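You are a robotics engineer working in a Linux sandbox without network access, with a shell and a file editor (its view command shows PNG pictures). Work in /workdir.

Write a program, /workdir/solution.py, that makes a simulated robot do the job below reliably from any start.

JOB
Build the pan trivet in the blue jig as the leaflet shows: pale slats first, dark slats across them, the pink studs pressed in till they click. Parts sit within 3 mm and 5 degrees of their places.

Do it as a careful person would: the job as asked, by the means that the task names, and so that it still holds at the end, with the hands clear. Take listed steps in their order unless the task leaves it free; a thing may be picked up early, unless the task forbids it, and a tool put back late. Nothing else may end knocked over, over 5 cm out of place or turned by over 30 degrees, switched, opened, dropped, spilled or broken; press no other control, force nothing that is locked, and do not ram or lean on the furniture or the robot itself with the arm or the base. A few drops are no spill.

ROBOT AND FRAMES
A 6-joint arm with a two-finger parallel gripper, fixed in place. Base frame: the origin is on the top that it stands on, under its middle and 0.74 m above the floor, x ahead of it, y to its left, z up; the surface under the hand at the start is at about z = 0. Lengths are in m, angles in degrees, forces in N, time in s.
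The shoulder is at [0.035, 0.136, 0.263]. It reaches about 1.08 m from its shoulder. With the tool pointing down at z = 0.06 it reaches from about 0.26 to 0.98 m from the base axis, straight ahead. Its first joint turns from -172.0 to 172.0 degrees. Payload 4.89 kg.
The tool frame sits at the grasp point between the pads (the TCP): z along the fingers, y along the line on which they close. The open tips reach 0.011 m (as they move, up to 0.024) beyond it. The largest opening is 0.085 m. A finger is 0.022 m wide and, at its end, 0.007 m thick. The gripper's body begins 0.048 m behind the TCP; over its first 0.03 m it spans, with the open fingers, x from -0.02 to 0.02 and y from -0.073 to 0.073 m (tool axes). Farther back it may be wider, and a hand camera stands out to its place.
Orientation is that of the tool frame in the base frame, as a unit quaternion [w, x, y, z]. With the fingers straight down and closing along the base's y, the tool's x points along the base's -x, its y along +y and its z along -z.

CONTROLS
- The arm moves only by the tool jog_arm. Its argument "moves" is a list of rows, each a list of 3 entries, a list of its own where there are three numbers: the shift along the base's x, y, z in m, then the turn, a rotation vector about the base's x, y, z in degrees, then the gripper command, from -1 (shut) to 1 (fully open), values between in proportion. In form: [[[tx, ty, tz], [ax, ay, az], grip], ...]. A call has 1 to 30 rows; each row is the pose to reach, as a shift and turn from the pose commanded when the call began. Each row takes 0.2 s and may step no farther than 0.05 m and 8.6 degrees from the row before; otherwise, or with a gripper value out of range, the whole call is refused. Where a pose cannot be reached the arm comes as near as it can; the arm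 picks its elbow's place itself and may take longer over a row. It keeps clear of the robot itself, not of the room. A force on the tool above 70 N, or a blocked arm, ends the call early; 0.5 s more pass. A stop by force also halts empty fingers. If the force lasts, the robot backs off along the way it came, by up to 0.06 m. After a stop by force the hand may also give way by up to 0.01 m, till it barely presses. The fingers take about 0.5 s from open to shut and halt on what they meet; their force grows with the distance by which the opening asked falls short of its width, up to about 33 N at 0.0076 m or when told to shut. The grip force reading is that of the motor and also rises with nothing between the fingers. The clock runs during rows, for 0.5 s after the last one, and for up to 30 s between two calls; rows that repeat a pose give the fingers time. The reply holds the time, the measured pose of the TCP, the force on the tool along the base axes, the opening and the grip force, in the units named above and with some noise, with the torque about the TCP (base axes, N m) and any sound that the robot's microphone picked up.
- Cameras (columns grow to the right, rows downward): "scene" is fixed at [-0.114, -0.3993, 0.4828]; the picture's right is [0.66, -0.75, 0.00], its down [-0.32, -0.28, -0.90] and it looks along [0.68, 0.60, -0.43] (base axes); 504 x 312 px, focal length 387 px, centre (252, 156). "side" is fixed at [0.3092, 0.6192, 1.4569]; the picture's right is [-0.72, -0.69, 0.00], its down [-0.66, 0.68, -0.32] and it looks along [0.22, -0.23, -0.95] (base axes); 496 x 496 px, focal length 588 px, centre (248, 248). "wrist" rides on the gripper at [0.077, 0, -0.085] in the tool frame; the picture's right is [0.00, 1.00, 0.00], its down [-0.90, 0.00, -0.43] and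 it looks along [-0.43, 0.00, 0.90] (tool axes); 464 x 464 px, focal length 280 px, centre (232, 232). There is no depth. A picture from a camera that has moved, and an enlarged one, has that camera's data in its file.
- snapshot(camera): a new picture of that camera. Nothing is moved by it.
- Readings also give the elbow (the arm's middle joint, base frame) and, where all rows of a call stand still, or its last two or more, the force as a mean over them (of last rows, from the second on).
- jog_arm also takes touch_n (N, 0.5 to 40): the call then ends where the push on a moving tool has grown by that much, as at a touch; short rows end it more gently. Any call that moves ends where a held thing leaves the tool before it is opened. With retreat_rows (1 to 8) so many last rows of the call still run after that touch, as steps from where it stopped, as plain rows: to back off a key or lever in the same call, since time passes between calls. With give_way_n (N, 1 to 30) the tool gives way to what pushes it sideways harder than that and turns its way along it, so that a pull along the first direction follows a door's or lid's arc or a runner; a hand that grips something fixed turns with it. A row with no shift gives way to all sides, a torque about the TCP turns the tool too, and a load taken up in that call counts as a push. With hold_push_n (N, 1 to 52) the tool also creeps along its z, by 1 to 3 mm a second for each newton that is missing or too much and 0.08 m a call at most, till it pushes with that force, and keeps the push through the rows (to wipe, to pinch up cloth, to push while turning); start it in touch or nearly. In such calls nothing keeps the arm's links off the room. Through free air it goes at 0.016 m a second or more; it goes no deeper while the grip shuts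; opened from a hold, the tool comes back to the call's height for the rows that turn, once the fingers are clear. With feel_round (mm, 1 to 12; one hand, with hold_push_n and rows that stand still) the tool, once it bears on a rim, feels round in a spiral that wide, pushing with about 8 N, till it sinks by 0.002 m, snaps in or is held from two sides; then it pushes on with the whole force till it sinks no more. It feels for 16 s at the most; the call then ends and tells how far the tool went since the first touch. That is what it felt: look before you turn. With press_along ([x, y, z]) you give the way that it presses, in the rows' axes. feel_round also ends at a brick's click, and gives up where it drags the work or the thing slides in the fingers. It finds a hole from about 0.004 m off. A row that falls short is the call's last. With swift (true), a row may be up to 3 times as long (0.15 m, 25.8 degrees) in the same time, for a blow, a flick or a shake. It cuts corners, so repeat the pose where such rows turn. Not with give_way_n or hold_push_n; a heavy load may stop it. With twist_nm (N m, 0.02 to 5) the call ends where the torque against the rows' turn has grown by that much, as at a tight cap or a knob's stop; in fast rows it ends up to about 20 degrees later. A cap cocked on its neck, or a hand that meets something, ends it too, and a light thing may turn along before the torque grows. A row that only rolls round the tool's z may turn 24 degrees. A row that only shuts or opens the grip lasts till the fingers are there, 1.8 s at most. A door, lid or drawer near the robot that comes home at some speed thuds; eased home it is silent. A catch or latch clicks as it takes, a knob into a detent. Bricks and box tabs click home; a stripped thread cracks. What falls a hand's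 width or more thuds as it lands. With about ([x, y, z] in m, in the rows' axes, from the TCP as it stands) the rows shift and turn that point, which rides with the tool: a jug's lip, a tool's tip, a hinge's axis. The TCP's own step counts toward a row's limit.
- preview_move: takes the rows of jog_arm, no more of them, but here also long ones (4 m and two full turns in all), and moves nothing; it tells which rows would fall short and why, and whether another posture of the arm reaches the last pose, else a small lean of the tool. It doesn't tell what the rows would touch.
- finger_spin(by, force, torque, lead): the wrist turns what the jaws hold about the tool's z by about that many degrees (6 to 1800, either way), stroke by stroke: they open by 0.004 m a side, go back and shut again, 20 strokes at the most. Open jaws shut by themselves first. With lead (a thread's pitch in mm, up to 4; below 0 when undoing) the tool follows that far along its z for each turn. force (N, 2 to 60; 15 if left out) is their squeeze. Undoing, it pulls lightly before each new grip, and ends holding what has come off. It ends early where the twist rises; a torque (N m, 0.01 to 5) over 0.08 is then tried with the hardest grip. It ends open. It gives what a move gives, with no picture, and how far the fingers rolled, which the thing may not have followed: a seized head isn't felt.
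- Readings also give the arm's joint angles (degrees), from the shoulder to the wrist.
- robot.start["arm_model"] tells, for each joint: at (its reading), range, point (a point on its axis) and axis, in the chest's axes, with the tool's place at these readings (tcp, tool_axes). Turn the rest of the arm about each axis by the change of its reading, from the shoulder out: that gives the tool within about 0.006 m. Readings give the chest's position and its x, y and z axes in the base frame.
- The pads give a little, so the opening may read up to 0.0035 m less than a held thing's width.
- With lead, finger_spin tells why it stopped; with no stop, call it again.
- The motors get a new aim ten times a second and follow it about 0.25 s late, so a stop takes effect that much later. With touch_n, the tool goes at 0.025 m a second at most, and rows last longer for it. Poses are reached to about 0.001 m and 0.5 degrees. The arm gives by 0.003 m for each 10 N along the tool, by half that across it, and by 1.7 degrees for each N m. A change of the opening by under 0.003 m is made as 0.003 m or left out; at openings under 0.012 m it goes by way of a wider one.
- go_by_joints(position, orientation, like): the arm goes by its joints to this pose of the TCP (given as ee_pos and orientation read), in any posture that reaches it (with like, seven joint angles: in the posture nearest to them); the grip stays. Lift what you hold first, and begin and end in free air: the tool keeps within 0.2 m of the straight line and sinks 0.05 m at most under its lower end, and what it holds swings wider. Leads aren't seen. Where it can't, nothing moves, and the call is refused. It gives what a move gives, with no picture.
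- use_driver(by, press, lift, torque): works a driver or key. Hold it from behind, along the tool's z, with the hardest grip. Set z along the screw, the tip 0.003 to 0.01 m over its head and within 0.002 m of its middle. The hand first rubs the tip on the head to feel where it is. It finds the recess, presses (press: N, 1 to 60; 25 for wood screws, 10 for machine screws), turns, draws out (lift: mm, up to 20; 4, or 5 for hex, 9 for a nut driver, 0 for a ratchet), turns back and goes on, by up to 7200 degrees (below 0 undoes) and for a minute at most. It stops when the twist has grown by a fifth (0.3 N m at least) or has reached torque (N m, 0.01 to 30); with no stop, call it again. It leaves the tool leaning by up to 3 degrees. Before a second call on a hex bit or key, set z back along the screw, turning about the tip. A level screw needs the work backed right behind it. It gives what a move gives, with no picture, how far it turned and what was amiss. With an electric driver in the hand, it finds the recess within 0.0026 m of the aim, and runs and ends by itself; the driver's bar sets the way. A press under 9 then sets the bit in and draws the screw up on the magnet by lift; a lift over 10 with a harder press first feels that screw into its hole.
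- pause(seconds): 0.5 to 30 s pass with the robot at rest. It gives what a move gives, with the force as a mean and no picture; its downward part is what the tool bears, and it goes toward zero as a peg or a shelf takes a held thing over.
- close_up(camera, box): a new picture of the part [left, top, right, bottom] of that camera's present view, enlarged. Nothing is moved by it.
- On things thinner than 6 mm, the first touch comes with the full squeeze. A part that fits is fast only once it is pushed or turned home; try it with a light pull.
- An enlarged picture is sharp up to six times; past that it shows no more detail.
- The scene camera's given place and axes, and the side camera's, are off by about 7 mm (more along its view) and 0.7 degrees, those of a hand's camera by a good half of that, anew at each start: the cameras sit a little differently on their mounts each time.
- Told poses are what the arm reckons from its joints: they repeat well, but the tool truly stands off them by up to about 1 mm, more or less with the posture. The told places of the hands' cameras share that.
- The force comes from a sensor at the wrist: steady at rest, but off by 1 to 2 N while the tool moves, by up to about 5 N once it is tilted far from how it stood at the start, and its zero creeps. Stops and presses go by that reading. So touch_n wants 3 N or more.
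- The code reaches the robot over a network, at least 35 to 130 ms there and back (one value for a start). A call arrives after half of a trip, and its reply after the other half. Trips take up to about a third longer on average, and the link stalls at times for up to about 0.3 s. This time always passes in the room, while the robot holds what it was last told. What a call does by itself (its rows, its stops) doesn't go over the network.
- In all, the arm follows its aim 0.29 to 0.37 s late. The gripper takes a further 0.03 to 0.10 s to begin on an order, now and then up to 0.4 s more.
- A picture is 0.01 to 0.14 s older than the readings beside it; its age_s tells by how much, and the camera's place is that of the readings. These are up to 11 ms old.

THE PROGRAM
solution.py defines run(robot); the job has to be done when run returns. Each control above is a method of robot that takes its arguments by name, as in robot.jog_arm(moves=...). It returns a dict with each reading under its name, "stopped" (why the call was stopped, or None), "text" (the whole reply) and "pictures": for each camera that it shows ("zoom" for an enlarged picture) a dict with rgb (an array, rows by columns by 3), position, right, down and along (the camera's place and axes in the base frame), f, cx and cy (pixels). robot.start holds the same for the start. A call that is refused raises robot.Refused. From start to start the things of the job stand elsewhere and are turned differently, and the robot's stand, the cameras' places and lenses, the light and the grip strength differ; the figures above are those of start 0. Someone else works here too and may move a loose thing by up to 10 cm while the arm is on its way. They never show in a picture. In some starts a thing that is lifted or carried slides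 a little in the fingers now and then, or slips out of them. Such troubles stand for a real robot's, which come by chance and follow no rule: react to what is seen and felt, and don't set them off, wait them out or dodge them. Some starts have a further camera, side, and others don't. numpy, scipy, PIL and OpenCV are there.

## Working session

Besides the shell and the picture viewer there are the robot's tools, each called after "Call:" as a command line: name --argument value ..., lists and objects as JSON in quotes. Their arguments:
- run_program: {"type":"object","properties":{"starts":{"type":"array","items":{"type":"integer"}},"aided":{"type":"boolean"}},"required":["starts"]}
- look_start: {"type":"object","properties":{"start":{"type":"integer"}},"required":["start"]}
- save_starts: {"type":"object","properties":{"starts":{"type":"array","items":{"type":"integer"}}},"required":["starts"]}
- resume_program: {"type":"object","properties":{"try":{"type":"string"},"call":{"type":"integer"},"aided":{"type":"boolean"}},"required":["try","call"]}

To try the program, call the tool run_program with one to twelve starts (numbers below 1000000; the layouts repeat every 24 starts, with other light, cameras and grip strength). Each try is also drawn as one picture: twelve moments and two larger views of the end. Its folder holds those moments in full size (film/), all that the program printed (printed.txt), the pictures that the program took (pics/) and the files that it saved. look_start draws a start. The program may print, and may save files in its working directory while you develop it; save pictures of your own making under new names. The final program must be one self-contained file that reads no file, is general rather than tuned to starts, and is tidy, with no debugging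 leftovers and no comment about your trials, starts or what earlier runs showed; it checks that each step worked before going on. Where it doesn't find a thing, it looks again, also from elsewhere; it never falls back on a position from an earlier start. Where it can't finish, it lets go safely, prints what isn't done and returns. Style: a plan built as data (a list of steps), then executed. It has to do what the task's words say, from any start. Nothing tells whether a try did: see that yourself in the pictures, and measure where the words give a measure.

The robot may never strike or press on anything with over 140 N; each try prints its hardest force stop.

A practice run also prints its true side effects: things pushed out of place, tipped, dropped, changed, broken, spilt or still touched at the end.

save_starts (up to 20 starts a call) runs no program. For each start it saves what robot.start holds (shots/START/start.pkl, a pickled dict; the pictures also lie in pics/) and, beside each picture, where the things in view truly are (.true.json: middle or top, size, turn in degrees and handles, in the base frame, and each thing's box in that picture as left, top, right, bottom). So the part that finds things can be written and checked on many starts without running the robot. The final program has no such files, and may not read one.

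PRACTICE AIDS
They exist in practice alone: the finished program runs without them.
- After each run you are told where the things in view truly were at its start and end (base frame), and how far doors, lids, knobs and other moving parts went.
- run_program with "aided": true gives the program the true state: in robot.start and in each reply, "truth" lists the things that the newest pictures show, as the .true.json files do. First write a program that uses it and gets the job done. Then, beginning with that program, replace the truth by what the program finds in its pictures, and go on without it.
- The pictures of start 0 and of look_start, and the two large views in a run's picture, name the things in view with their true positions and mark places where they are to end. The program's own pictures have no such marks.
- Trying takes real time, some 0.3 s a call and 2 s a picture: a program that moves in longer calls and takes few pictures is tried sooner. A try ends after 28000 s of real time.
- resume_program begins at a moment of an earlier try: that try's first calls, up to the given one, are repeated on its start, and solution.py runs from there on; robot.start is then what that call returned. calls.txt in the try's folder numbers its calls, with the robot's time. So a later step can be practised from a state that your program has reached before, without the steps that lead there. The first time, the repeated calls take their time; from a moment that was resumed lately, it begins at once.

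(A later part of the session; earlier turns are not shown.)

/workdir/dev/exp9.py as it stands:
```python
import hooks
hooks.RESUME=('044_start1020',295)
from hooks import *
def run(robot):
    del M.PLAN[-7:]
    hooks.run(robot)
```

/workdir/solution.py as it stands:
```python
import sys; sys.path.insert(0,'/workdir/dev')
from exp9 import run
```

Call:
resume_program --try "044_start1020" --call 295

```text
start 1020: the program ran to its end; ended at 780 s after 109 calls; force stops 0; side effects: none; picture: runs/046_start1020/film.png
truly, at the start (base frame, m): long pale slat middle [0.51, -0.043, 0.011], turned 45.0 degrees; short pale slat middle [0.494, 0.008, 0.011], turned 58.0 degrees; long pale slat middle [0.441, 0.036, 0.011], turned 49.0 degrees; long pale slat middle [0.406, 0.071, 0.011], turned -138.0 degrees; short pale slat middle [0.306, 0.093, 0.011], turned 26.0 degrees; short dark slat middle [0.693, -0.31, 0.011], turned 42.0 degrees; long dark slat middle [0.8, -0.295, 0.011], turned 42.0 degrees; long dark slat middle [0.816, -0.359, 0.011], turned 45.0 degrees; short dark slat middle [0.85, -0.38, 0.011], turned 39.0 degrees; long dark slat middle [0.875, -0.439, 0.011], turned 45.0 degrees; silicone stud middle [0.505, 0.197, 0.008], turned -141.0 degrees; silicone stud middle [0.336, -0.074, 0.013], turned -45.0 degrees; silicone stud middle [0.518, -0.319, 0.008], turned -143.0 degrees; silicone stud middle [0.403, -0.061, 0.008], turned 145.0 degrees; silicone stud middle [0.604, -0.546, 0.008], turned -7.0 degrees; silicone stud middle [0.843, -0.54, 0.008], turned -64.0 degrees
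truly, at the end (base frame, m): long pale slat middle [0.591, -0.188, 0.023], turned -45.0 degrees; short pale slat middle [0.647, -0.131, 0.023], turned -45.0 degrees; long pale slat middle [0.619, -0.159, 0.023], turned -45.0 degrees; long pale slat middle [0.563, -0.216, 0.023], turned 135.0 degrees; short pale slat middle [0.534, -0.244, 0.023], turned -45.0 degrees; short dark slat middle [0.534, -0.131, 0.023], turned 45.0 degrees; long dark slat middle [0.591, -0.188, 0.023], turned -135.0 degrees; long dark slat middle [0.562, -0.159, 0.023], turned 45.0 degrees; short dark slat middle [0.648, -0.244, 0.023], turned 45.0 degrees; long dark slat middle [0.619, -0.216, 0.023], turned 45.0 degrees; silicone stud middle [0.336, -0.074, 0.013], turned -45.0 degrees; silicone stud middle [0.518, -0.319, 0.008], turned -143.0 degrees; silicone stud middle [0.403, -0.061, 0.008], turned 145.0 degrees; silicone stud middle [0.604, -0.546, 0.008], turned -7.0 degrees; silicone stud middle [0.843, -0.54, 0.008], turned -64.0 degrees; leaflet middle [0.822, 0.036, 0.133], turned -48.0 degrees
lay the long dark slat at (40, 0): the part slipped out of the fingers
the trivet is built
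```

```bash
cd /workdir/dev; sed -n 1,45p ../runs/046_start1020/trace.txt | cut -c1-210
```

```text
STEP find the loose parts t568 real254 call 295
    parts [0, 1, 2, 3, 4] da130(159,-14,11)1 da210(379,23,12)1 da130(320,47,11)1 da210(84,4,44)0 pi0(-219,-42,7)0 pi0(-259,-99,17)0 pi0(-332,214,7)0 pi0(262,-245,7)0 pi0(42,-142,7)0 pi0(426,-71,7)0
STEP clear the jig of stray studs t592 real271 call 308
STEP lay the long dark slat at (-40, 0) t592 real271 call 308
    examined 6 ('dark', 210) [81.7  2.9 38.6 41.3 41.2 83.1] z [0.  0.8 0.6] True True
    choose dark open 30 lean 54/10 camup 0.1 tip [-60.    0.    5.9] t0.0
    track 7 take<fetch<fill dark 210 d [-0.2  0.1 -0.1  0.   0.2  0. ] q0.78 at [81.5  2.8 38.6]
    choose dark open 30 lean 54/10 camup 0.1 tip [-60.    0.    5.9] t0.0
    t621 take<fetch<fill err [-0.4  0.6 -0.3] F [ 0.8 -0.7  0.9] w29.9  
    t622 grip<take<fetch err [0.1 0.3 1. ] F [ 0.7 -0.9  0.5] w16.0  
    track 8 look_in_hand<insert<fill dark 210 d [-0.2 -0.1  0.   0.3 -0.9  0. ] q0.88 at [-40.4  -0.   60.3]
    t631 insert<fill<lay_slat err [-0.2 -0.3 12.8] F [ 0.4 -0.7  0.7] w16.0 stopped in row 12: the force on the tool changed by as much as was ask 
    t636 insert<fill<lay_slat err [  0.6   1.5 -10.6] F [ 0.4 -0.7  0. ] w16.0 stopped in row 2: it sank and bears again, or is held from two sides;  
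    t638 grip<let_go<fill err [ 0.   0.  -0.1] F [ 0.5 -0.4  0.2] w25.2  
    t645 touch_top<lay_slat<carry_out err [0.5 0.4 8.8] F [ 0.3 -0.6  1.3] w0.0 stopped in row 16: the force on the tool changed by as much as was ask 
STEP lay the long dark slat at (40, 0) t647 real306 call 330
    choose dark open 30 lean 10/10 camup 0.2 tip [-20.    0.    5.9] t0.0
    track 9 take<fetch<fill dark 210 d [ 0.4  0.6  0.  -0.  -0.1 -0. ] q0.98 at [378.8  23.1  11.7]
    choose dark open 30 lean 10/10 camup 0.2 tip [-20.    0.    5.9] t0.0
    t654 take<fetch<fill err [ 1.1 -0.  -0. ] F [-0.2 -0.2 -0.1] w29.9  
    t655 grip<take<fetch err [ 0.  -0.1  0.2] F [ 0.3 -0.4  0.5] w16.0  
    t656 take<fetch<fill err [-0.1 -0.5 -0.4] F [ 0.1  0.  -0.3] w0.0 stopped in row 5: the held thing left the tool; the commanded pose is  
TROUBLE the part slipped out of the fingers call 336
STEP find the loose parts t656 real311 call 336
    parts [10, 11, 12, 13, 14] da130(159,-14,11)1 da130(320,47,11)1 da210(379,23,12)0 pi0(42,-143,7)0 pi0(426,-70,7)0 pi0(-220,-42,7)0 pi0(-332,215,7)0 pi0(-260,-100,17)0 pi0(262,-245,7)0
STEP clear the jig of stray studs t673 real319 call 347
STEP lay the long dark slat at (40, 0) t673 real319 call 347
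    examined 16 ('dark', 210) [379.9  22.   12.   -0.3  -0.2  89.7] z [-0. -0.  1.] True True
    choose dark open 30 lean 10/10 camup 0.2 tip [-20.    0.    5.9] t0.0
    track 17 take<fetch<fill dark 210 d [ 0.2  0.3  0.   0.  -0.  -0. ] q0.98 at [379.6  22.1  12. ]
    choose dark open 30 lean 10/10 camup 0.2 tip [-20.    0.    5.9] t0.0
    t693 take<fetch<fill err [-0.3 -0.1  0.5] F [ 0.3 -0.4  0.4] w30.3  
    t694 grip<take<fetch err [0.  0.  0.1] F [ 0.4 -0.4  0.7] w16.0  
    track 18 look_in_hand<insert<fill dark 210 d [ 0.1 -0.1 -0.1  0.   0.2  0. ] q0.85 at [40.1  0.1 60.1]
    t704 insert<fill<lay_slat err [-0.1 -0.4  2.6] F [-0.6  0.9  7. ] w16.0  
    t706 grip<let_go<fill err [-0.1  0.   0. ] F [ 0.6 -0.7  0.1] w24.8  
    t714 touch_top<lay_slat<carry_out err [0.4 0.4 8.8] F [ 0.7 -0.6  1.2] w0.0 stopped in row 17: the force on the tool changed by as much as was ask 
STEP lay the short dark slat at (-80, 0) t715 real345 call 367
    choose dark open 30 lean 0/0 camup 0.0 tip [20.  0.  4.] t0.0
    track 19 take<fetch<fill dark 130 d [-0.1  1.5  0.1  0.   0.1  2.2] q0.99 at [157.6 -14.4  11.5]
    choose dark open 30 lean 0/0 camup -0.0 tip [20.  0.  4.] t0.0
    t721 take<fetch<fill err [ 0.4  0.3 -0.5] F [0.2 0.1 0. ] w29.9  
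    t722 grip<take<fetch err [0.  0.  0.1] F [ 0.2 -0.2  0.3] w16.0  
    track 20 look_in_hand<insert<fill dark 130 d [ 0.1  0.   0.1 -0.1  0.3  0. ] q0.80 at [-78.6  -0.1  60. ]
    t731 insert<fill<lay_slat err [-0.3  0.   2.7] F [-0.3  0.7  5. ] w16.0  
```

```bash
cd /workdir; cp dev/main.py solution.py; cp dev/main.py dev/final_v2.py; python3 -c "import solution; print(len(solution.PLAN))"; rm -rf __pycache__; cat dev/sum.sh
```

```text
23
#!/bin/bash
# short summary of runs: dev/sum.sh 019
for d in /workdir/runs/$1_*; do echo "== $(basename $d) $(grep -a '^END' $d/trace.txt) feel=$(grep -ac 'sank\|feel' $d/trace.txt)"; cut -c1-170 $d/printed.txt | uniq -c; done
```

Call:
run_program --starts '[2012,2013,2014,2015,2016,2017,2018,2019,2020,2021,2022,2023]'

```text
start 2012: the program ran to its end; ended at 758 s after 381 calls; force stops 0; side effects: none; picture: runs/047_start2012/film.png
truly, at the start (base frame, m): long pale slat middle [0.487, -0.035, 0.011], turned 45.0 degrees; short pale slat middle [0.404, -0.047, 0.011], turned 45.0 degrees; long pale slat middle [0.397, 0.007, 0.011], turned 44.0 degrees; long pale slat middle [0.363, 0.041, 0.011], turned 53.0 degrees; short pale slat middle [0.318, 0.09, 0.011], turned 37.0 degrees; short dark slat middle [0.596, -0.396, 0.011], turned 29.0 degrees; long dark slat middle [0.736, -0.353, 0.011], turned 44.0 degrees; long dark slat middle [0.825, -0.349, 0.011], turned 44.0 degrees; short dark slat middle [0.817, -0.427, 0.011], turned 42.0 degrees; long dark slat middle [0.901, -0.444, 0.011], turned 28.0 degrees; silicone stud middle [0.268, -0.215, 0.008], turned -24.0 degrees; silicone stud middle [0.3, -0.11, 0.013], turned -45.0 degrees; silicone stud middle [0.352, -0.374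, 0.008], turned 101.0 degrees; silicone stud middle [0.709, -0.322, 0.008], turned -32.0 degrees; silicone stud middle [0.668, -0.477, 0.013], turned -45.0 degrees; silicone stud middle [0.536, -0.575, 0.008], turned 98.0 degrees
truly, at the end (base frame, m): long pale slat middle [0.555, -0.223, 0.023], turned -45.0 degrees; short pale slat middle [0.611, -0.166, 0.023], turned -45.0 degrees; long pale slat middle [0.583, -0.195, 0.023], turned 135.0 degrees; long pale slat middle [0.527, -0.251, 0.023], turned -45.0 degrees; short pale slat middle [0.498, -0.28, 0.023], turned -45.0 degrees; short dark slat middle [0.498, -0.166, 0.023], turned 45.0 degrees; long dark slat middle [0.526, -0.195, 0.023], turned 45.0 degrees; long dark slat middle [0.555, -0.223, 0.023], turned 45.0 degrees; short dark slat middle [0.612, -0.279, 0.023], turned 45.0 degrees; long dark slat middle [0.583, -0.251, 0.023], turned 45.0 degrees; silicone stud middle [0.484, -0.238, 0.035], turned 10.0 degrees; silicone stud middle [0.568, -0.152, 0.035], turned 11.0 degrees; silicone stud middle [0.513, -0.265, 0.035], turned 43.0 degrees; silicone stud middle [0.597, -0.18, 0.035], turned 141.0 degrees; silicone stud middle [0.626, -0.209, 0.035], turned -21.0 degrees; silicone stud middle [0.541, -0.293, 0.035], turned -158.0 degrees
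press in the stud at (0, 60): the part is not where it was
the trivet is built

start 2013: the program ran to its end; ended at 749 s after 395 calls; force stops 0; side effects: none; picture: runs/047_start2013/film.png
truly, at the start (base frame, m): long pale slat middle [0.505, -0.125, 0.011], turned 51.0 degrees; short pale slat middle [0.549, -0.002, 0.011], turned 49.0 degrees; long pale slat middle [0.496, 0.041, 0.011], turned 46.0 degrees; long pale slat middle [0.421, 0.052, 0.011], turned 47.0 degrees; short pale slat middle [0.412, 0.126, 0.011], turned 45.0 degrees; short dark slat middle [0.691, -0.382, 0.011], turned 27.0 degrees; long dark slat middle [0.824, -0.332, 0.011], turned 49.0 degrees; long dark slat middle [0.867, -0.376, 0.011], turned 43.0 degrees; short dark slat middle [0.851, -0.451, 0.011], turned 41.0 degrees; long dark slat middle [0.963, -0.39, 0.011], turned 45.0 degrees; silicone stud middle [0.332, 0.048, 0.008], turned -28.0 degrees; silicone stud middle [0.37, -0.108, 0.013], turned -45.0 degrees; silicone stud middle [0.417, -0.31, 0.008], turned 112.0 degrees; silicone stud middle [0.503, -0.428, 0.008], turned -157.0 degrees; silicone stud middle [0.738, -0.476, 0.013], turned -45.0 degrees; silicone stud middle [0.977, -0.482, 0.008], turned 67.0 degrees
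truly, at the end (base frame, m): long pale slat middle [0.624, -0.221, 0.023], turned -46.0 degrees; short pale slat middle [0.681, -0.165, 0.023], turned -46.0 degrees; long pale slat middle [0.652, -0.193, 0.023], turned -46.0 degrees; long pale slat middle [0.596, -0.25, 0.023], turned -46.0 degrees; short pale slat middle [0.568, -0.278, 0.023], turned -46.0 degrees; short dark slat middle [0.569, -0.164, 0.023], turned 45.0 degrees; long dark slat middle [0.596, -0.193, 0.023], turned 45.0 degrees; long dark slat middle [0.624, -0.222, 0.023], turned 45.0 degrees; short dark slat middle [0.68, -0.279, 0.023], turned 45.0 degrees; long dark slat middle [0.652, -0.25, 0.023], turned 45.0 degrees; silicone stud middle [0.554, -0.236, 0.035], turned -100.0 degrees; silicone stud middle [0.667, -0.179, 0.035], turned -70.0 degrees; silicone stud middle [0.639, -0.151, 0.035], turned -132.0 degrees; silicone stud middle [0.582, -0.264, 0.035], turned -138.0 degrees; silicone stud middle [0.694, -0.208, 0.035], turned -7.0 degrees; silicone stud middle [0.609, -0.293, 0.035], turned 31.0 degrees
the trivet is built

start 2014: the program ran to its end; ended at 919 s after 458 calls; force stops 0; side effects: none; picture: runs/047_start2014/film.png
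truly, at the start (base frame, m): long pale slat middle [0.538, -0.003, 0.011], turned 41.0 degrees; short pale slat middle [0.439, -0.041, 0.011], turned 45.0 degrees; long pale slat middle [0.447, 0.06, 0.011], turned 43.0 degrees; long pale slat middle [0.395, 0.073, 0.011], turned 46.0 degrees; short pale slat middle [0.374, 0.17, 0.011], turned -130.0 degrees; short dark slat middle [0.702, -0.302, 0.011], turned 36.0 degrees; long dark slat middle [0.782, -0.315, 0.011], turned 47.0 degrees; long dark slat middle [0.832, -0.336, 0.011], turned 38.0 degrees; short dark slat middle [0.827, -0.41, 0.011], turned 45.0 degrees; long dark slat middle [0.917, -0.378, 0.011], turned 43.0 degrees; silicone stud middle [0.164, 0.098, 0.008], turned 91.0 degrees; silicone stud middle [0.505, 0.034, 0.008], turned 15.0 degrees; silicone stud middle [0.53, -0.349, 0.008], turned 177.0 degrees; silicone stud middle [0.637, -0.024, 0.008], turned 174.0 degrees; silicone stud middle [0.703, -0.442, 0.013], turned -45.0 degrees; silicone stud middle [0.919, -0.457, 0.008], turned -40.0 degrees
truly, at the end (base frame, m): long pale slat middle [0.591, -0.188, 0.023], turned -45.0 degrees; short pale slat middle [0.648, -0.131, 0.023], turned 135.0 degrees; long pale slat middle [0.619, -0.159, 0.023], turned -45.0 degrees; long pale slat middle [0.562, -0.216, 0.023], turned -45.0 degrees; short pale slat middle [0.534, -0.244, 0.023], turned 135.0 degrees; short dark slat middle [0.533, -0.131, 0.023], turned 45.0 degrees; long dark slat middle [0.618, -0.216, 0.023], turned 45.0 degrees; long dark slat middle [0.563, -0.159, 0.023], turned -135.0 degrees; short dark slat middle [0.647, -0.244, 0.023], turned 45.0 degrees; long dark slat middle [0.591, -0.188, 0.023], turned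 45.0 degrees; silicone stud middle [0.52, -0.202, 0.035], turned 37.0 degrees; silicone stud middle [0.605, -0.117, 0.035], turned -169.0 degrees; silicone stud middle [0.661, -0.173, 0.035], turned -132.0 degrees; silicone stud middle [0.633, -0.145, 0.035], turned -148.0 degrees; silicone stud middle [0.548, -0.23, 0.035], turned -37.0 degrees; silicone stud middle [0.576, -0.258, 0.035], turned 43.0 degrees
lay the long dark slat at (-40, 0): the part is not where it was
lay the long dark slat at (-40, 0): the part slipped out of the fingers
the trivet is built

start 2015: the program ran to its end; ended at 904 s after 462 calls; force stops 0; side effects: none; picture: runs/047_start2015/film.png
truly, at the start (base frame, m): long pale slat middle [0.492, -0.115, 0.011], turned 53.0 degrees; short pale slat middle [0.413, -0.113, 0.011], turned 36.0 degrees; long pale slat middle [0.411, -0.05, 0.011], turned 47.0 degrees; long pale slat middle [0.397, 0.01, 0.011], turned 44.0 degrees; short pale slat middle [0.192, -0.103, 0.011], turned 16.0 degrees; short dark slat middle [0.66, -0.42, 0.011], turned 34.0 degrees; long dark slat middle [0.752, -0.419, 0.011], turned 40.0 degrees; long dark slat middle [0.785, -0.453, 0.011], turned 45.0 degrees; short dark slat middle [0.823, -0.489, 0.011], turned 43.0 degrees; long dark slat middle [0.815, -0.615, 0.011], turned 44.0 degrees; silicone stud middle [0.384, 0.094, 0.008], turned 154.0 degrees; silicone stud middle [0.3, -0.18, 0.013], turned -45.0 degrees; silicone stud middle [0.598, -0.103, 0.008], turned -110.0 degrees; silicone stud middle [0.429, -0.519, 0.008], turned -146.0 degrees; silicone stud middle [0.668, -0.548, 0.013], turned -45.0 degrees; silicone stud middle [0.808, -0.562, 0.008],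 turned -6.0 degrees
truly, at the end (base frame, m): long pale slat middle [0.556, -0.294, 0.023], turned -45.0 degrees; short pale slat middle [0.612, -0.237, 0.023], turned -45.0 degrees; long pale slat middle [0.584, -0.265, 0.023], turned 135.0 degrees; long pale slat middle [0.527, -0.322, 0.023], turned -45.0 degrees; short pale slat middle [0.499, -0.35, 0.023], turned -45.0 degrees; short dark slat middle [0.499, -0.237, 0.023], turned 45.0 degrees; long dark slat middle [0.528, -0.265, 0.023], turned 45.0 degrees; long dark slat middle [0.556, -0.293, 0.023], turned 45.0 degrees; short dark slat middle [0.612, -0.35, 0.023], turned 45.0 degrees; long dark slat middle [0.583, -0.322, 0.023], turned 45.0 degrees; silicone stud middle [0.486, -0.308, 0.035], turned 71.0 degrees; silicone stud middle [0.57, -0.223, 0.035], turned 6.0 degrees; silicone stud middle [0.598, -0.251, 0.035], turned -123.0 degrees; silicone stud middle [0.514, -0.336, 0.035], turned -112.0 degrees; silicone stud middle [0.626, -0.28, 0.035], turned -73.0 degrees; silicone stud middle [0.541, -0.365, 0.035], turned 47.0 degrees
lay the short pale slat at (0, -80): the part is not where it was
find the loose parts: there is no free way for the arm
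lay the short pale slat at (0, -80): there is no free way for the arm
press in the stud at (0, -60): the part slipped out of the fingers
the trivet is built

start 2016: the program ran to its end; ended at 906 s after 443 calls; force stops 0; side effects: none; picture: runs/047_start2016/film.png
truly, at the start (base frame, m): long pale slat middle [0.787, 0.314, 0.011], turned -51.0 degrees; short pale slat middle [0.818, 0.356, 0.011], turned -47.0 degrees; long pale slat middle [0.859, 0.379, 0.011], turned -49.0 degrees; long pale slat middle [0.843, 0.604, 0.011], turned 141.0 degrees; short pale slat middle [0.903, 0.442, 0.011], turned -24.0 degrees; short dark slat middle [0.525, 0.074, 0.011], turned -50.0 degrees; long dark slat middle [0.511, 0.019, 0.011], turned -48.0 degrees; long dark slat middle [0.489, -0.027, 0.011], turned -40.0 degrees; short dark slat middle [0.406, -0.024, 0.011], turned -53.0 degrees; long dark slat middle [0.363, -0.058, 0.011], turned -50.0 degrees; silicone stud middle [0.742, 0.58, 0.008], turned -143.0 degrees; silicone stud middle [0.631, 0.467, 0.008], turned -47.0 degrees; silicone stud middle [0.779, 0.257, 0.008], turned 166.0 degrees; silicone stud middle [0.576, 0.337, 0.008], turned 177.0 degrees; silicone stud middle [0.379, 0.082, 0.008], turned 103.0 degrees; silicone stud middle [0.356, -0.164, 0.008], turned -13.0 degrees
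truly, at the end (base frame, m): long pale slat middle [0.626, 0.223, 0.023], turned -135.0 degrees; short pale slat middle [0.682, 0.166, 0.023], turned -135.0 degrees; long pale slat middle [0.654, 0.194, 0.023], turned -135.0 degrees; long pale slat middle [0.598, 0.251, 0.023], turned -135.0 degrees; short pale slat middle [0.57, 0.28, 0.023], turned -135.0 degrees; short dark slat middle [0.682, 0.28, 0.023], turned -45.0 degrees; long dark slat middle [0.655, 0.251, 0.023], turned -45.0 degrees; long dark slat middle [0.626, 0.223, 0.023], turned -45.0 degrees; short dark slat middle [0.569, 0.166, 0.023], turned -45.0 degrees; long dark slat middle [0.597, 0.195, 0.023], turned -45.0 degrees; silicone stud middle [0.555, 0.237, 0.035], turned 150.0 degrees; silicone stud middle [0.697, 0.208, 0.035], turned -145.0 degrees; silicone stud middle [0.668, 0.181, 0.035], turned -144.0 degrees; silicone stud middle [0.64, 0.152, 0.035], turned 168.0 degrees; silicone stud middle [0.584, 0.266, 0.035], turned 133.0 degrees; silicone stud middle [0.613, 0.294, 0.035], turned 100.0 degrees
lay the short pale slat at (0, -80): the part is not where it was
the trivet is built

start 2017: the program ran to its end; ended at 772 s after 397 calls; force stops 0; side effects: none; picture: runs/047_start2017/film.png
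truly, at the start (base frame, m): long pale slat middle [0.483, -0.054, 0.011], turned 57.0 degrees; short pale slat middle [0.402, -0.038, 0.011], turned 45.0 degrees; long pale slat middle [0.396, 0.007, 0.011], turned 45.0 degrees; long pale slat middle [0.382, 0.044, 0.011], turned 47.0 degrees; short pale slat middle [0.329, 0.132, 0.011], turned -62.0 degrees; short dark slat middle [0.663, -0.336, 0.011], turned 45.0 degrees; long dark slat middle [0.783, -0.313, 0.011], turned 37.0 degrees; long dark slat middle [0.832, -0.345, 0.011], turned 40.0 degrees; short dark slat middle [0.792, -0.446, 0.011], turned 45.0 degrees; long dark slat middle [0.838, -0.459, 0.011], turned 43.0 degrees; silicone stud middle [0.2, -0.086, 0.008], turned -18.0 degrees; silicone stud middle [0.327, -0.097, 0.008], turned -22.0 degrees; silicone stud middle [0.403, -0.314, 0.008], turned 126.0 degrees; silicone stud middle [0.668, -0.389, 0.008], turned -35.0 degrees; silicone stud middle [0.66, -0.503, 0.008], turned 76.0 degrees; silicone stud middle [0.918, -0.438, 0.008], turned 158.0 degrees
truly, at the end (base frame, m): long pale slat middle [0.555, -0.223, 0.023], turned -45.0 degrees; short pale slat middle [0.612, -0.167, 0.023], turned -45.0 degrees; long pale slat middle [0.583, -0.195, 0.023], turned 135.0 degrees; long pale slat middle [0.527, -0.251, 0.023], turned -45.0 degrees; short pale slat middle [0.499, -0.28, 0.023], turned -45.0 degrees; short dark slat middle [0.498, -0.166, 0.023], turned 45.0 degrees; long dark slat middle [0.526, -0.195, 0.023], turned 45.0 degrees; long dark slat middle [0.555, -0.224, 0.023], turned 45.0 degrees; short dark slat middle [0.612, -0.279, 0.023], turned 45.0 degrees; long dark slat middle [0.584, -0.251, 0.023], turned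 45.0 degrees; silicone stud middle [0.541, -0.294, 0.035], turned -99.0 degrees; silicone stud middle [0.569, -0.153, 0.035], turned -145.0 degrees; silicone stud middle [0.626, -0.209, 0.035], turned -138.0 degrees; silicone stud middle [0.598, -0.181, 0.035], turned -115.0 degrees; silicone stud middle [0.513, -0.266, 0.035], turned -11.0 degrees; silicone stud middle [0.484, -0.238, 0.035], turned -148.0 degrees
the trivet is built

start 2018: the program ran to its end; ended at 809 s after 411 calls; force stops 0; side effects: none; picture: runs/047_start2018/film.png
truly, at the start (base frame, m): long pale slat middle [0.497, -0.061, 0.011], turned 42.0 degrees; short pale slat middle [0.483, -0.012, 0.011], turned 42.0 degrees; long pale slat middle [0.422, 0.047, 0.011], turned 43.0 degrees; long pale slat middle [0.396, 0.078, 0.011], turned 45.0 degrees; short pale slat middle [0.301, 0.097, 0.011], turned 42.0 degrees; short dark slat middle [0.773, -0.213, 0.011], turned 35.0 degrees; long dark slat middle [0.804, -0.314, 0.011], turned 46.0 degrees; long dark slat middle [0.82, -0.346, 0.011], turned 45.0 degrees; short dark slat middle [0.822, -0.427, 0.011], turned 49.0 degrees; long dark slat middle [0.957, -0.405, 0.011], turned 53.0 degrees; silicone stud middle [0.336, -0.074, 0.013], turned -45.0 degrees; silicone stud middle [0.391, -0.215, 0.008], turned 60.0 degrees; silicone stud middle [0.447, -0.249, 0.008], turned 111.0 degrees; silicone stud middle [0.66, -0.466, 0.008], turned -60.0 degrees; silicone stud middle [0.807, -0.506, 0.008], turned 147.0 degrees
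truly, at the end (base frame, m): long pale slat middle [0.59, -0.188, 0.023], turned -45.0 degrees; short pale slat middle [0.647, -0.131, 0.023], turned -45.0 degrees; long pale slat middle [0.619, -0.16, 0.023], turned 135.0 degrees; long pale slat middle [0.562, -0.216, 0.023], turned -45.0 degrees; short pale slat middle [0.534, -0.244, 0.023], turned -45.0 degrees; short dark slat middle [0.534, -0.131, 0.023], turned 45.0 degrees; long dark slat middle [0.562, -0.16, 0.023], turned 45.0 degrees; long dark slat middle [0.591, -0.187, 0.023], turned 45.0 degrees; short dark slat middle [0.647, -0.244, 0.023], turned 45.0 degrees; long dark slat middle [0.619, -0.216, 0.023], turned 45.0 degrees; silicone stud middle [0.519, -0.202, 0.035], turned -168.0 degrees; silicone stud middle [0.604, -0.117, 0.035], turned 6.0 degrees; silicone stud middle [0.661, -0.173, 0.035], turned -135.0 degrees; silicone stud middle [0.633, -0.145, 0.035], turned -138.0 degrees; silicone stud middle [0.548, -0.23, 0.035], turned -137.0 degrees; silicone stud middle [0.576, -0.258, 0.035], turned -170.0 degrees
lay the short pale slat at (0, -80): the fingers did not close on the part
the trivet is built

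start 2019: the program ran to its end; ended at 766 s after 395 calls; force stops 0; side effects: none; picture: runs/047_start2019/film.png
truly, at the start (base frame, m): long pale slat middle [0.453, -0.172, 0.011], turned 50.0 degrees; short pale slat middle [0.463, -0.082, 0.011], turned 33.0 degrees; long pale slat middle [0.444, -0.029, 0.011], turned 43.0 degrees; long pale slat middle [0.415, 0.011, 0.011], turned 47.0 degrees; short pale slat middle [0.323, 0.01, 0.011], turned 26.0 degrees; short dark slat middle [0.746, -0.369, 0.011], turned 44.0 degrees; long dark slat middle [0.781, -0.389, 0.011], turned 43.0 degrees; long dark slat middle [0.827, -0.422, 0.011], turned 43.0 degrees; short dark slat middle [0.843, -0.464, 0.011], turned 40.0 degrees; long dark slat middle [0.92, -0.537, 0.011], turned 88.0 degrees; silicone stud middle [0.308, -0.209, 0.008], turned -109.0 degrees; silicone stud middle [0.336, -0.145, 0.013], turned -45.0 degrees; silicone stud middle [0.564, -0.064, 0.008], turned -38.0 degrees; silicone stud middle [0.522, -0.459, 0.008], turned 179.0 degrees; silicone stud middle [0.703, -0.513, 0.013], turned -45.0 degrees; silicone stud middle [0.813, -0.621, 0.008], turned -56.0 degrees
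truly, at the end (base frame, m): long pale slat middle [0.59, -0.258, 0.023], turned -45.0 degrees; short pale slat middle [0.647, -0.202, 0.023], turned -45.0 degrees; long pale slat middle [0.618, -0.23, 0.023], turned -45.0 degrees; long pale slat middle [0.562, -0.287, 0.023], turned -45.0 degrees; short pale slat middle [0.534, -0.315, 0.023], turned -45.0 degrees; short dark slat middle [0.533, -0.202, 0.023], turned 45.0 degrees; long dark slat middle [0.562, -0.23, 0.023], turned 45.0 degrees; long dark slat middle [0.59, -0.258, 0.023], turned 45.0 degrees; short dark slat middle [0.647, -0.315, 0.023], turned 45.0 degrees; long dark slat middle [0.618, -0.287, 0.023], turned -135.0 degrees; silicone stud middle [0.575, -0.329, 0.035], turned -123.0 degrees; silicone stud middle [0.604, -0.188, 0.035], turned 9.0 degrees; silicone stud middle [0.633, -0.216, 0.035], turned -129.0 degrees; silicone stud middle [0.548, -0.301, 0.035], turned -137.0 degrees; silicone stud middle [0.661, -0.244, 0.035], turned -38.0 degrees; silicone stud middle [0.519, -0.273, 0.035], turned 46.0 degrees
lay the short pale slat at (0, 80): the fingers met something
the trivet is built

start 2020: the program ran to its end; ended at 1081 s after 526 calls; force stops 0; side effects: none; picture: runs/047_start2020/film.png
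truly, at the start (base frame, m): long pale slat middle [0.337, -0.226, 0.011], turned -9.0 degrees; short pale slat middle [0.295, -0.175, 0.011], turned 0.0 degrees; long pale slat middle [0.369, -0.132, 0.011], turned -6.0 degrees; long pale slat middle [0.384, 0.057, 0.011], turned -169.0 degrees; short pale slat middle [0.313, -0.017, 0.011], turned -4.0 degrees; short dark slat middle [0.372, -0.553, 0.011], turned 22.0 degrees; long dark slat middle [0.344, -0.636, 0.011], turned 5.0 degrees; long dark slat middle [0.356, -0.684, 0.011], turned 5.0 degrees; short dark slat middle [0.311, -0.746, 0.011], turned 16.0 degrees; long dark slat middle [0.245, -0.809, 0.011], turned 7.0 degrees; silicone stud middle [0.458, -0.056, 0.008], turned 43.0 degrees; silicone stud middle [0.446, -0.288, 0.008], turned 137.0 degrees; silicone stud middle [0.128, -0.543, 0.008], turned -119.0 degrees; silicone stud middle [0.185, -0.66, 0.013], turned -90.0 degrees; silicone stud middle [0.123, -0.731, 0.008], turned 73.0 degrees; leaflet middle [0.592, -0.421, 0.133], turned -95.0 degrees
truly, at the end (base frame, m): long pale slat middle [0.285, -0.4, 0.023], turned -90.0 degrees; short pale slat middle [0.365, -0.4, 0.023], turned -90.0 degrees; long pale slat middle [0.325, -0.4, 0.023], turned -90.0 degrees; long pale slat middle [0.245, -0.4, 0.023], turned 90.0 degrees; short pale slat middle [0.205, -0.4, 0.023], turned -90.0 degrees; short dark slat middle [0.285, -0.32, 0.023], turned 0.0 degrees; long dark slat middle [0.284, -0.361, 0.023], turned -180.0 degrees; long dark slat middle [0.285, -0.4, 0.023], turned 0.0 degrees; short dark slat middle [0.285, -0.48, 0.023], turned 0.0 degrees; long dark slat middle [0.285, -0.44, 0.023], turned 0.0 degrees; silicone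 stud middle [0.224, -0.361, 0.035], turned 13.0 degrees; silicone stud middle [0.225, -0.4, 0.035], turned -12.0 degrees; silicone stud middle [0.345, -0.4, 0.035], turned 78.0 degrees; silicone stud middle [0.344, -0.361, 0.035], turned -167.0 degrees; silicone stud middle [0.345, -0.44, 0.035], turned -92.0 degrees; silicone stud middle [0.225, -0.44, 0.035], turned -124.0 degrees
lay the short pale slat at (0, -80): the part slipped out of the fingers
lay the long dark slat at (-40, 0): the part slipped out of the fingers
lay the long dark slat at (-40, 0): the fingers met something
press in the stud at (40, -60): the part slipped out of the fingers
the trivet is built

start 2021: the program ran to its end; ended at 1202 s after 610 calls; force stops 1, the hardest at 70 N; side effects: none; picture: runs/047_start2021/film.png
truly, at the start (base frame, m): long pale slat middle [0.304, -0.327, 0.011], turned 9.0 degrees; short pale slat middle [0.31, -0.267, 0.011], turned 12.0 degrees; long pale slat middle [0.391, -0.214, 0.011], turned 2.0 degrees; long pale slat middle [0.335, -0.175, 0.011], turned 0.0 degrees; short pale slat middle [0.37, -0.107, 0.011], turned -36.0 degrees; short dark slat middle [0.247, -0.664, 0.011], turned -9.0 degrees; long dark slat middle [0.343, -0.72, 0.011], turned -7.0 degrees; long dark slat middle [0.341, -0.776, 0.011], turned 6.0 degrees; short dark slat middle [0.185, -0.86, 0.011], turned 30.0 degrees; long dark slat middle [0.399, -0.889, 0.011], turned 12.0 degrees; silicone stud middle [0.223, -0.106, 0.008], turned 175.0 degrees; silicone stud middle [0.185, -0.24, 0.013], turned -90.0 degrees; silicone stud middle [0.164, -0.558, 0.008], turned 123.0 degrees; silicone stud middle [0.087, -0.566, 0.008], turned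 155.0 degrees; silicone stud middle [0.185, -0.76, 0.013], turned -90.0 degrees; silicone stud middle [0.214, -0.803, 0.008], turned -60.0 degrees
truly, at the end (base frame, m): long pale slat middle [0.285, -0.5, 0.023], turned -90.0 degrees; short pale slat middle [0.365, -0.5, 0.023], turned 90.0 degrees; long pale slat middle [0.325, -0.5, 0.023], turned -90.0 degrees; long pale slat middle [0.245, -0.5, 0.023], turned -90.0 degrees; short pale slat middle [0.205, -0.5, 0.023], turned -90.0 degrees; short dark slat middle [0.284, -0.42, 0.023], turned -180.0 degrees; long dark slat middle [0.285, -0.461, 0.023], turned 0.0 degrees; long dark slat middle [0.285, -0.5, 0.023], turned 0.0 degrees; short dark slat middle [0.285, -0.58, 0.023], turned 0.0 degrees; long dark slat middle [0.285, -0.54, 0.023], turned 180.0 degrees; silicone stud middle [0.225, -0.5, 0.035], turned 67.0 degrees; silicone stud middle [0.345, -0.5, 0.035], turned -37.0 degrees; silicone stud middle [0.225, -0.54, 0.035], turned 103.0 degrees; silicone stud middle [0.345, -0.461, 0.035], turned 177.0 degrees; silicone stud middle [0.345, -0.54, 0.035], turned -59.0 degrees; silicone stud middle [0.225, -0.46, 0.035], turned -161.0 degrees
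press in the stud at (0, 60): the fingers did not close on the part
press in the stud at (0, -60): the fingers did not close on the part
press in the stud at (-40, -60): the part slipped out of the fingers
lay the short dark slat at (-80, 0): the part slipped out of the fingers
the trivet is built

start 2022: the program ran to its end; ended at 790 s after 383 calls; force stops 0; side effects: none; picture: runs/047_start2022/film.png
truly, at the start (base frame, m): long pale slat middle [0.32, -0.321, 0.011], turned -1.0 degrees; short pale slat middle [0.324, -0.27, 0.011], turned -5.0 degrees; long pale slat middle [0.328, -0.225, 0.011], turned 4.0 degrees; long pale slat middle [0.363, -0.158, 0.011], turned 1.0 degrees; short pale slat middle [0.295, -0.125, 0.011], turned 0.0 degrees; short dark slat middle [0.328, -0.685, 0.011], turned -5.0 degrees; long dark slat middle [0.319, -0.725, 0.011], turned 0.0 degrees; long dark slat middle [0.346, -0.782, 0.011], turned -2.0 degrees; short dark slat middle [0.323, -0.847, 0.011], turned 1.0 degrees; long dark slat middle [0.345, -0.916, 0.011], turned -14.0 degrees; silicone stud middle [0.455, -0.104, 0.008], turned 105.0 degrees; silicone stud middle [0.185, -0.24, 0.013], turned -90.0 degrees; silicone stud middle [0.24, -0.367, 0.008], turned -128.0 degrees; silicone stud middle [0.099, -0.489, 0.008], turned -42.0 degrees; silicone stud middle [0.018, -0.71, 0.008], turned -81.0 degrees; silicone stud middle [0.165, -0.892, 0.008], turned 30.0 degrees
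truly, at the end (base frame, m): long pale slat middle [0.285, -0.5, 0.023], turned -90.0 degrees; short pale slat middle [0.365, -0.5, 0.023], turned -90.0 degrees; long pale slat middle [0.325, -0.5, 0.023], turned 90.0 degrees; long pale slat middle [0.245, -0.5, 0.023], turned 90.0 degrees; short pale slat middle [0.205, -0.5, 0.023], turned -90.0 degrees; short dark slat middle [0.285, -0.42, 0.023], turned 0.0 degrees; long dark slat middle [0.284, -0.46, 0.023], turned 0.0 degrees; long dark slat middle [0.285, -0.5, 0.023], turned 0.0 degrees; short dark slat middle [0.285, -0.58, 0.023], turned 0.0 degrees; long dark slat middle [0.285, -0.54, 0.023], turned 0.0 degrees; silicone stud middle [0.224, -0.46, 0.035], turned -3.0 degrees; silicone stud middle [0.344, -0.459, 0.035], turned -35.0 degrees; silicone stud middle [0.345, -0.5, 0.035], turned -120.0 degrees; silicone stud middle [0.345, -0.54, 0.035], turned 28.0 degrees; silicone stud middle [0.225, -0.5, 0.035], turned 81.0 degrees; silicone stud middle [0.225, -0.54, 0.035], turned -34.0 degrees
the trivet is built

start 2023: the program ran to its end; ended at 937 s after 461 calls; force stops 0; side effects: none; picture: runs/047_start2023/film.png
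truly, at the start (base frame, m): long pale slat middle [0.502, -0.028, 0.011], turned 45.0 degrees; short pale slat middle [0.524, 0.042, 0.011], turned 46.0 degrees; long pale slat middle [0.441, 0.054, 0.011], turned 50.0 degrees; long pale slat middle [0.396, 0.078, 0.011], turned 45.0 degrees; short pale slat middle [0.213, 0.058, 0.011], turned -145.0 degrees; short dark slat middle [0.75, -0.255, 0.011], turned 40.0 degrees; long dark slat middle [0.774, -0.321, 0.011], turned 39.0 degrees; long dark slat middle [0.817, -0.364, 0.011], turned 42.0 degrees; short dark slat middle [0.837, -0.399, 0.011], turned 43.0 degrees; long dark slat middle [0.865, -0.431, 0.011], turned 42.0 degrees; silicone stud middle [0.254, -0.135, 0.008], turned 155.0 degrees; silicone stud middle [0.336, -0.074, 0.013], turned -45.0 degrees; silicone stud middle [0.628, 0.018, 0.008], turned -80.0 degrees; silicone stud middle [0.515, -0.313, 0.008], turned 151.0 degrees; silicone stud middle [0.588, -0.464, 0.008], turned 148.0 degrees; silicone stud middle [1.029, -0.358, 0.008], turned 134.0 degrees
truly, at the end (base frame, m): long pale slat middle [0.59, -0.187, 0.023], turned -45.0 degrees; short pale slat middle [0.647, -0.131, 0.023], turned -45.0 degrees; long pale slat middle [0.618, -0.159, 0.023], turned -45.0 degrees; long pale slat middle [0.562, -0.216, 0.023], turned -45.0 degrees; short pale slat middle [0.534, -0.244, 0.023], turned 135.0 degrees; short dark slat middle [0.534, -0.131, 0.023], turned 45.0 degrees; long dark slat middle [0.562, -0.159, 0.023], turned 45.0 degrees; long dark slat middle [0.59, -0.188, 0.023], turned 45.0 degrees; short dark slat middle [0.647, -0.244, 0.023], turned 45.0 degrees; long dark slat middle [0.619, -0.215, 0.023], turned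 45.0 degrees; silicone stud middle [0.576, -0.258, 0.035], turned 146.0 degrees; silicone stud middle [0.605, -0.116, 0.035], turned 9.0 degrees; silicone stud middle [0.633, -0.145, 0.035], turned -100.0 degrees; silicone stud middle [0.661, -0.173, 0.035], turned -134.0 degrees; silicone stud middle [0.548, -0.23, 0.035], turned -136.0 degrees; silicone stud middle [0.52, -0.201, 0.035], turned 80.0 degrees
lay the long pale slat at (0, -40): the part is not where it was
lay the long dark slat at (40, 0): the part slipped out of the fingers
press in the stud at (40, -60): the part slipped out of the fingers
the trivet is built
```

```bash
cd /workdir; ls runs/047_start2021; grep -n -i -E "force|stop" runs/047_start2021/calls.txt | head; head -3 runs/047_start2021/calls.txt; ls runs/047_start2021/pics | wc -l; ls runs/047_start2021/pics | tail -5; ls dev/*.py | tr '\n' ' '
```

```text
calls.txt
film
film.png
pics
printed.txt
solution.py
1 1.9 s jog_arm
2 3.6 s jog_arm
3 7.3 s jog_arm
280
655_zoom.png
663_wrist.json
663_wrist.png
665_wrist.json
665_wrist.png
dev/bh.py dev/e1.py dev/ed.py dev/ends.py dev/exp.py dev/exp4.py dev/exp5.py dev/exp6.py dev/exp7.py dev/exp8.py dev/exp9.py dev/final_v1.py dev/final_v2.py dev/fitjig0.py dev/fitjig1.py dev/fitjig2.py dev/gaps.py dev/glare.py dev/glare2.py dev/hooks.py dev/inh.py dev/insp.py dev/insp2.py dev/kin0.py dev/lib0.py dev/lint.py dev/main.py dev/maps.py dev/meas.py dev/meas2.py dev/mem.py dev/mont.py dev/off1.py dev/off2.py dev/off3.py dev/off4.py dev/off5.py dev/off6.py dev/old_main.py dev/pk.py dev/prevan.py dev/sheet.py dev/show.py dev/spot.py dev/st.py dev/studs.py dev/surv.py dev/t.py dev/t15.py dev/t2.py dev/tr.py dev/vis0.py 
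```

View /workdir/runs/047_start2021/film.png

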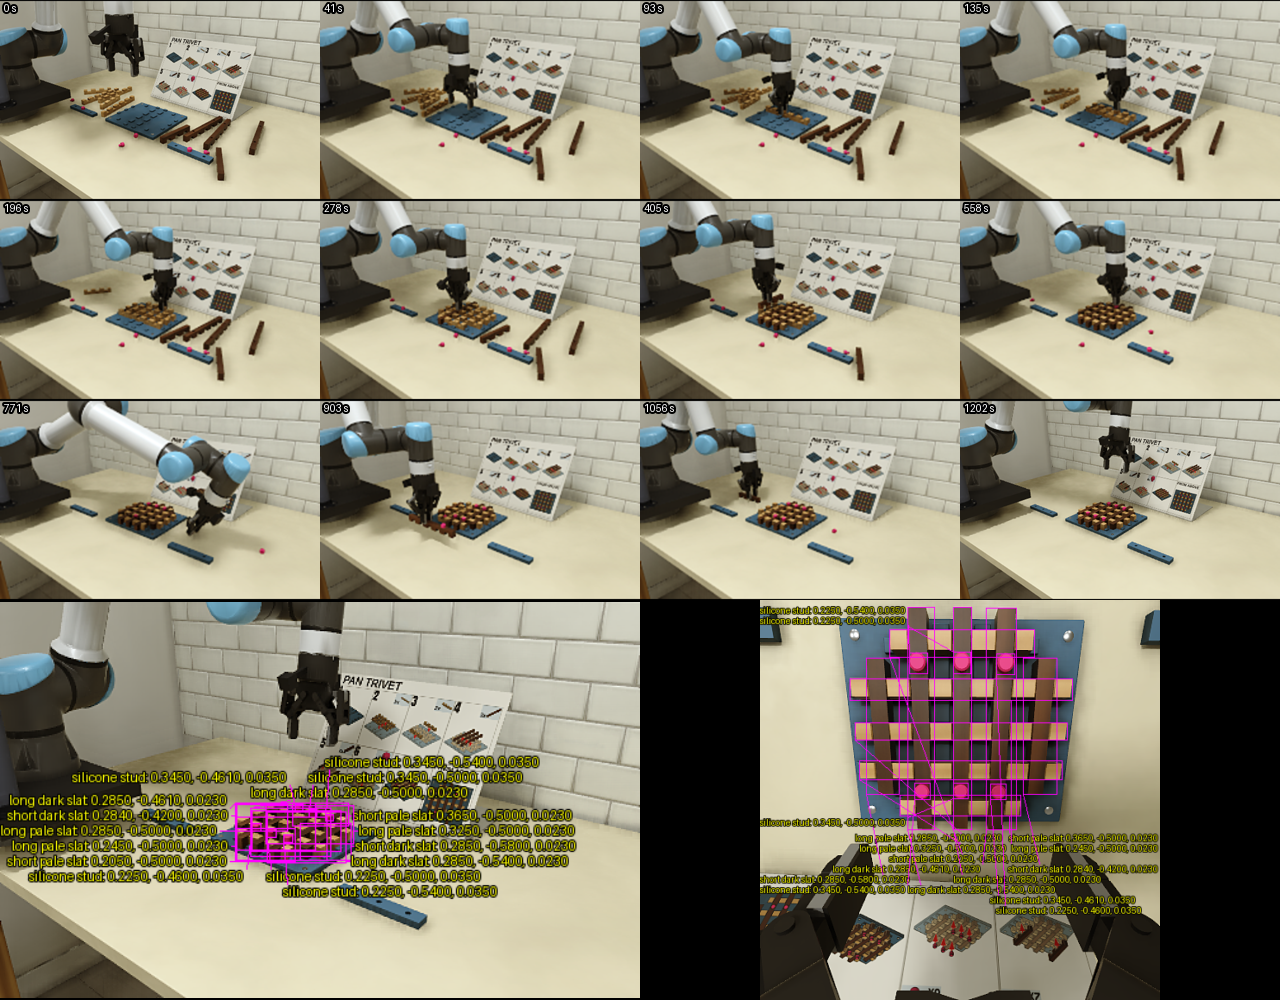

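```bash
cd /workdir; printf "import sys; sys.path.insert(0,'/workdir/dev')\nfrom hooks import run\n" > solution.py
```

```text
(no output)
```

Call:
run_program --starts '[2021,2015]'

```text
start 2021: the program ran to its end; ended at 850 s after 436 calls; force stops 0; side effects: none; picture: runs/048_start2021/film.png
truly, at the start (base frame, m): long pale slat middle [0.304, -0.327, 0.011], turned 9.0 degrees; short pale slat middle [0.31, -0.267, 0.011], turned 12.0 degrees; long pale slat middle [0.391, -0.214, 0.011], turned 2.0 degrees; long pale slat middle [0.335, -0.175, 0.011], turned 0.0 degrees; short pale slat middle [0.37, -0.107, 0.011], turned -36.0 degrees; short dark slat middle [0.247, -0.664, 0.011], turned -9.0 degrees; long dark slat middle [0.343, -0.72, 0.011], turned -7.0 degrees; long dark slat middle [0.341, -0.776, 0.011], turned 6.0 degrees; short dark slat middle [0.185, -0.86, 0.011], turned 30.0 degrees; long dark slat middle [0.399, -0.889, 0.011], turned 12.0 degrees; silicone stud middle [0.223, -0.106, 0.008], turned 175.0 degrees; silicone stud middle [0.185, -0.24, 0.013], turned -90.0 degrees; silicone stud middle [0.164, -0.558, 0.008], turned 123.0 degrees; silicone stud middle [0.087, -0.566, 0.008], turned 155.0 degrees; silicone stud middle [0.185, -0.76, 0.013], turned -90.0 degrees; silicone stud middle [0.214, -0.803, 0.008], turned -60.0 degrees
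truly, at the end (base frame, m): long pale slat middle [0.285, -0.5, 0.023], turned -90.0 degrees; short pale slat middle [0.365, -0.5, 0.023], turned -90.0 degrees; long pale slat middle [0.325, -0.5, 0.023], turned -90.0 degrees; long pale slat middle [0.245, -0.5, 0.023], turned -90.0 degrees; short pale slat middle [0.205, -0.5, 0.023], turned -90.0 degrees; short dark slat middle [0.285, -0.42, 0.023], turned 0.0 degrees; long dark slat middle [0.285, -0.46, 0.023], turned 0.0 degrees; long dark slat middle [0.285, -0.5, 0.023], turned 0.0 degrees; short dark slat middle [0.284, -0.58, 0.023], turned 0.0 degrees; long dark slat middle [0.284, -0.541, 0.023], turned -180.0 degrees; silicone stud middle [0.225, -0.461, 0.035], turned -4.0 degrees; silicone stud middle [0.345, -0.46, 0.035], turned -41.0 degrees; silicone stud middle [0.345, -0.5, 0.035], turned 134.0 degrees; silicone stud middle [0.225, -0.5, 0.035], turned 52.0 degrees; silicone stud middle [0.344, -0.541, 0.035], turned -92.0 degrees; silicone stud middle [0.224, -0.541, 0.035], turned -20.0 degrees
lay the long pale slat at (0, 0): the part is not where it was
press in the stud at (0, 60): the part slipped out of the fingers
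press in the stud at (40, -60): the part slipped out of the fingers
the trivet is built

start 2015: the program ran to its end; ended at 1068 s after 547 calls; force stops 0; side effects: none; picture: runs/048_start2015/film.png
truly, at the start (base frame, m): long pale slat middle [0.492, -0.115, 0.011], turned 53.0 degrees; short pale slat middle [0.413, -0.113, 0.011], turned 36.0 degrees; long pale slat middle [0.411, -0.05, 0.011], turned 47.0 degrees; long pale slat middle [0.397, 0.01, 0.011], turned 44.0 degrees; short pale slat middle [0.192, -0.103, 0.011], turned 16.0 degrees; short dark slat middle [0.66, -0.42, 0.011], turned 34.0 degrees; long dark slat middle [0.752, -0.419, 0.011], turned 40.0 degrees; long dark slat middle [0.785, -0.453, 0.011], turned 45.0 degrees; short dark slat middle [0.823, -0.489, 0.011], turned 43.0 degrees; long dark slat middle [0.815, -0.615, 0.011], turned 44.0 degrees; silicone stud middle [0.384, 0.094, 0.008], turned 154.0 degrees; silicone stud middle [0.3, -0.18, 0.013], turned -45.0 degrees; silicone stud middle [0.598, -0.103, 0.008], turned -110.0 degrees; silicone stud middle [0.429, -0.519, 0.008], turned -146.0 degrees; silicone stud middle [0.668, -0.548, 0.013], turned -45.0 degrees; silicone stud middle [0.808, -0.562, 0.008], turned -6.0 degrees
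truly, at the end (base frame, m): long pale slat middle [0.556, -0.294, 0.023], turned -45.0 degrees; short pale slat middle [0.612, -0.237, 0.023], turned 135.0 degrees; long pale slat middle [0.584, -0.265, 0.023], turned 135.0 degrees; long pale slat middle [0.527, -0.322, 0.023], turned -45.0 degrees; short pale slat middle [0.499, -0.35, 0.023], turned -45.0 degrees; short dark slat middle [0.499, -0.237, 0.023], turned 45.0 degrees; long dark slat middle [0.527, -0.266, 0.023], turned 45.0 degrees; long dark slat middle [0.555, -0.294, 0.023], turned 45.0 degrees; short dark slat middle [0.612, -0.35, 0.023], turned 45.0 degrees; long dark slat middle [0.584, -0.322, 0.023], turned -135.0 degrees; silicone stud middle [0.485, -0.308, 0.035], turned 79.0 degrees; silicone stud middle [0.569, -0.223, 0.035], turned 20.0 degrees; silicone stud middle [0.598, -0.251, 0.035], turned 137.0 degrees; silicone stud middle [0.626, -0.279, 0.035], turned -177.0 degrees; silicone stud middle [0.541, -0.364, 0.035], turned 157.0 degrees; silicone stud middle [0.513, -0.336, 0.035], turned 46.0 degrees
press in the stud at (0, 60): the fingers did not close on the part
press in the stud at (0, -60): the part slipped out of the fingers
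the trivet is built
```

```bash
cd /workdir; cp dev/main.py solution.py; python3 - <<'E'
import re,itertools
R=[l.split() for l in open('runs/047_start2021/calls.txt')]
t=[float(r[1]) for r in R]; d=[0]+[b-a for a,b in zip(t,t[1:])]
for i,r in enumerate(R):
    if r[3]=='close_up':
        nxt=list(itertools.takewhile(lambda k:k<len(R) and R[k][3]=='jog_arm',range(i+1,i+14)))
        s=[round(d[k],1) for k in nxt]
        if sum(1.0<=x<=1.9 for x in s[2:6])>=2 and len(s)>4 and s[1]>2.5: print(r[0],r[1],s)
E
```

```text
227 467.0 [3.8, 2.7, 1.3, 1.6, 2.4, 1.3, 3.4, 1.3, 1.5, 1.6]
240 491.2 [1.1, 2.7, 1.3, 1.3, 1.5, 1.3, 2.9]
263 529.4 [1.2, 2.7, 1.3, 1.7, 3.5]
269 539.9 [1.3, 2.9, 1.3, 1.5, 1.9]
275 548.9 [1.1, 3.4, 1.5, 1.5, 1.5, 1.5, 2.4]
288 575.2 [1.2, 2.7, 1.3, 1.7, 2.9]
294 585.1 [1.3, 2.6, 17.6, 2.2, 1.5, 1.7]
301 612.0 [1.2, 3.3, 1.5, 1.5, 1.5, 1.5, 5.0]
311 630.6 [1.2, 2.7, 1.3, 1.7, 4.3]
317 641.8 [1.4, 2.9, 1.3, 1.5, 2.3]
323 651.2 [1.2, 3.1, 1.5, 1.5, 1.5, 1.4, 2.9]
333 669.0 [3.0, 2.7, 1.3, 1.6, 1.8, 1.2, 3.5, 1.3, 1.5, 1.8]
346 694.0 [1.2, 2.7, 1.0, 1.3, 1.5, 1.3, 5.5]
367 728.7 [1.2, 2.7, 1.3, 1.7, 5.7]
373 741.4 [1.1, 2.9, 1.3, 1.5, 3.1]
379 751.4 [1.1, 3.1, 1.5, 1.5, 1.5, 1.5, 2.6]
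389 767.4 [1.1, 2.7, 1.3, 1.7, 6.1]
402 808.2 [1.2, 3.1, 1.4, 1.5, 1.5, 1.5, 3.0]
412 829.5 [3.0, 2.7, 1.3, 1.6, 1.4, 1.3, 3.3, 1.3, 1.5, 4.4]
425 854.2 [1.1, 2.7, 1.3, 1.7, 4.6, 1.3, 4.3]
477 951.5 [2.3, 2.9, 1.3, 1.7, 3.1, 1.3, 3.3, 1.3, 1.5, 2.8]
573 1138.1 [1.1, 3.5, 1.5, 1.4, 1.5, 1.5, 1.5, 1.5, 1.5, 1.7, 3.0]
587 1161.3 [1.2, 2.7, 1.2, 1.7, 5.4]
593 1173.5 [1.3, 2.9, 1.3, 1.5, 2.9]
599 1183.5 [1.2, 3.1, 1.5, 1.5, 1.5, 1.5, 1.7]
```

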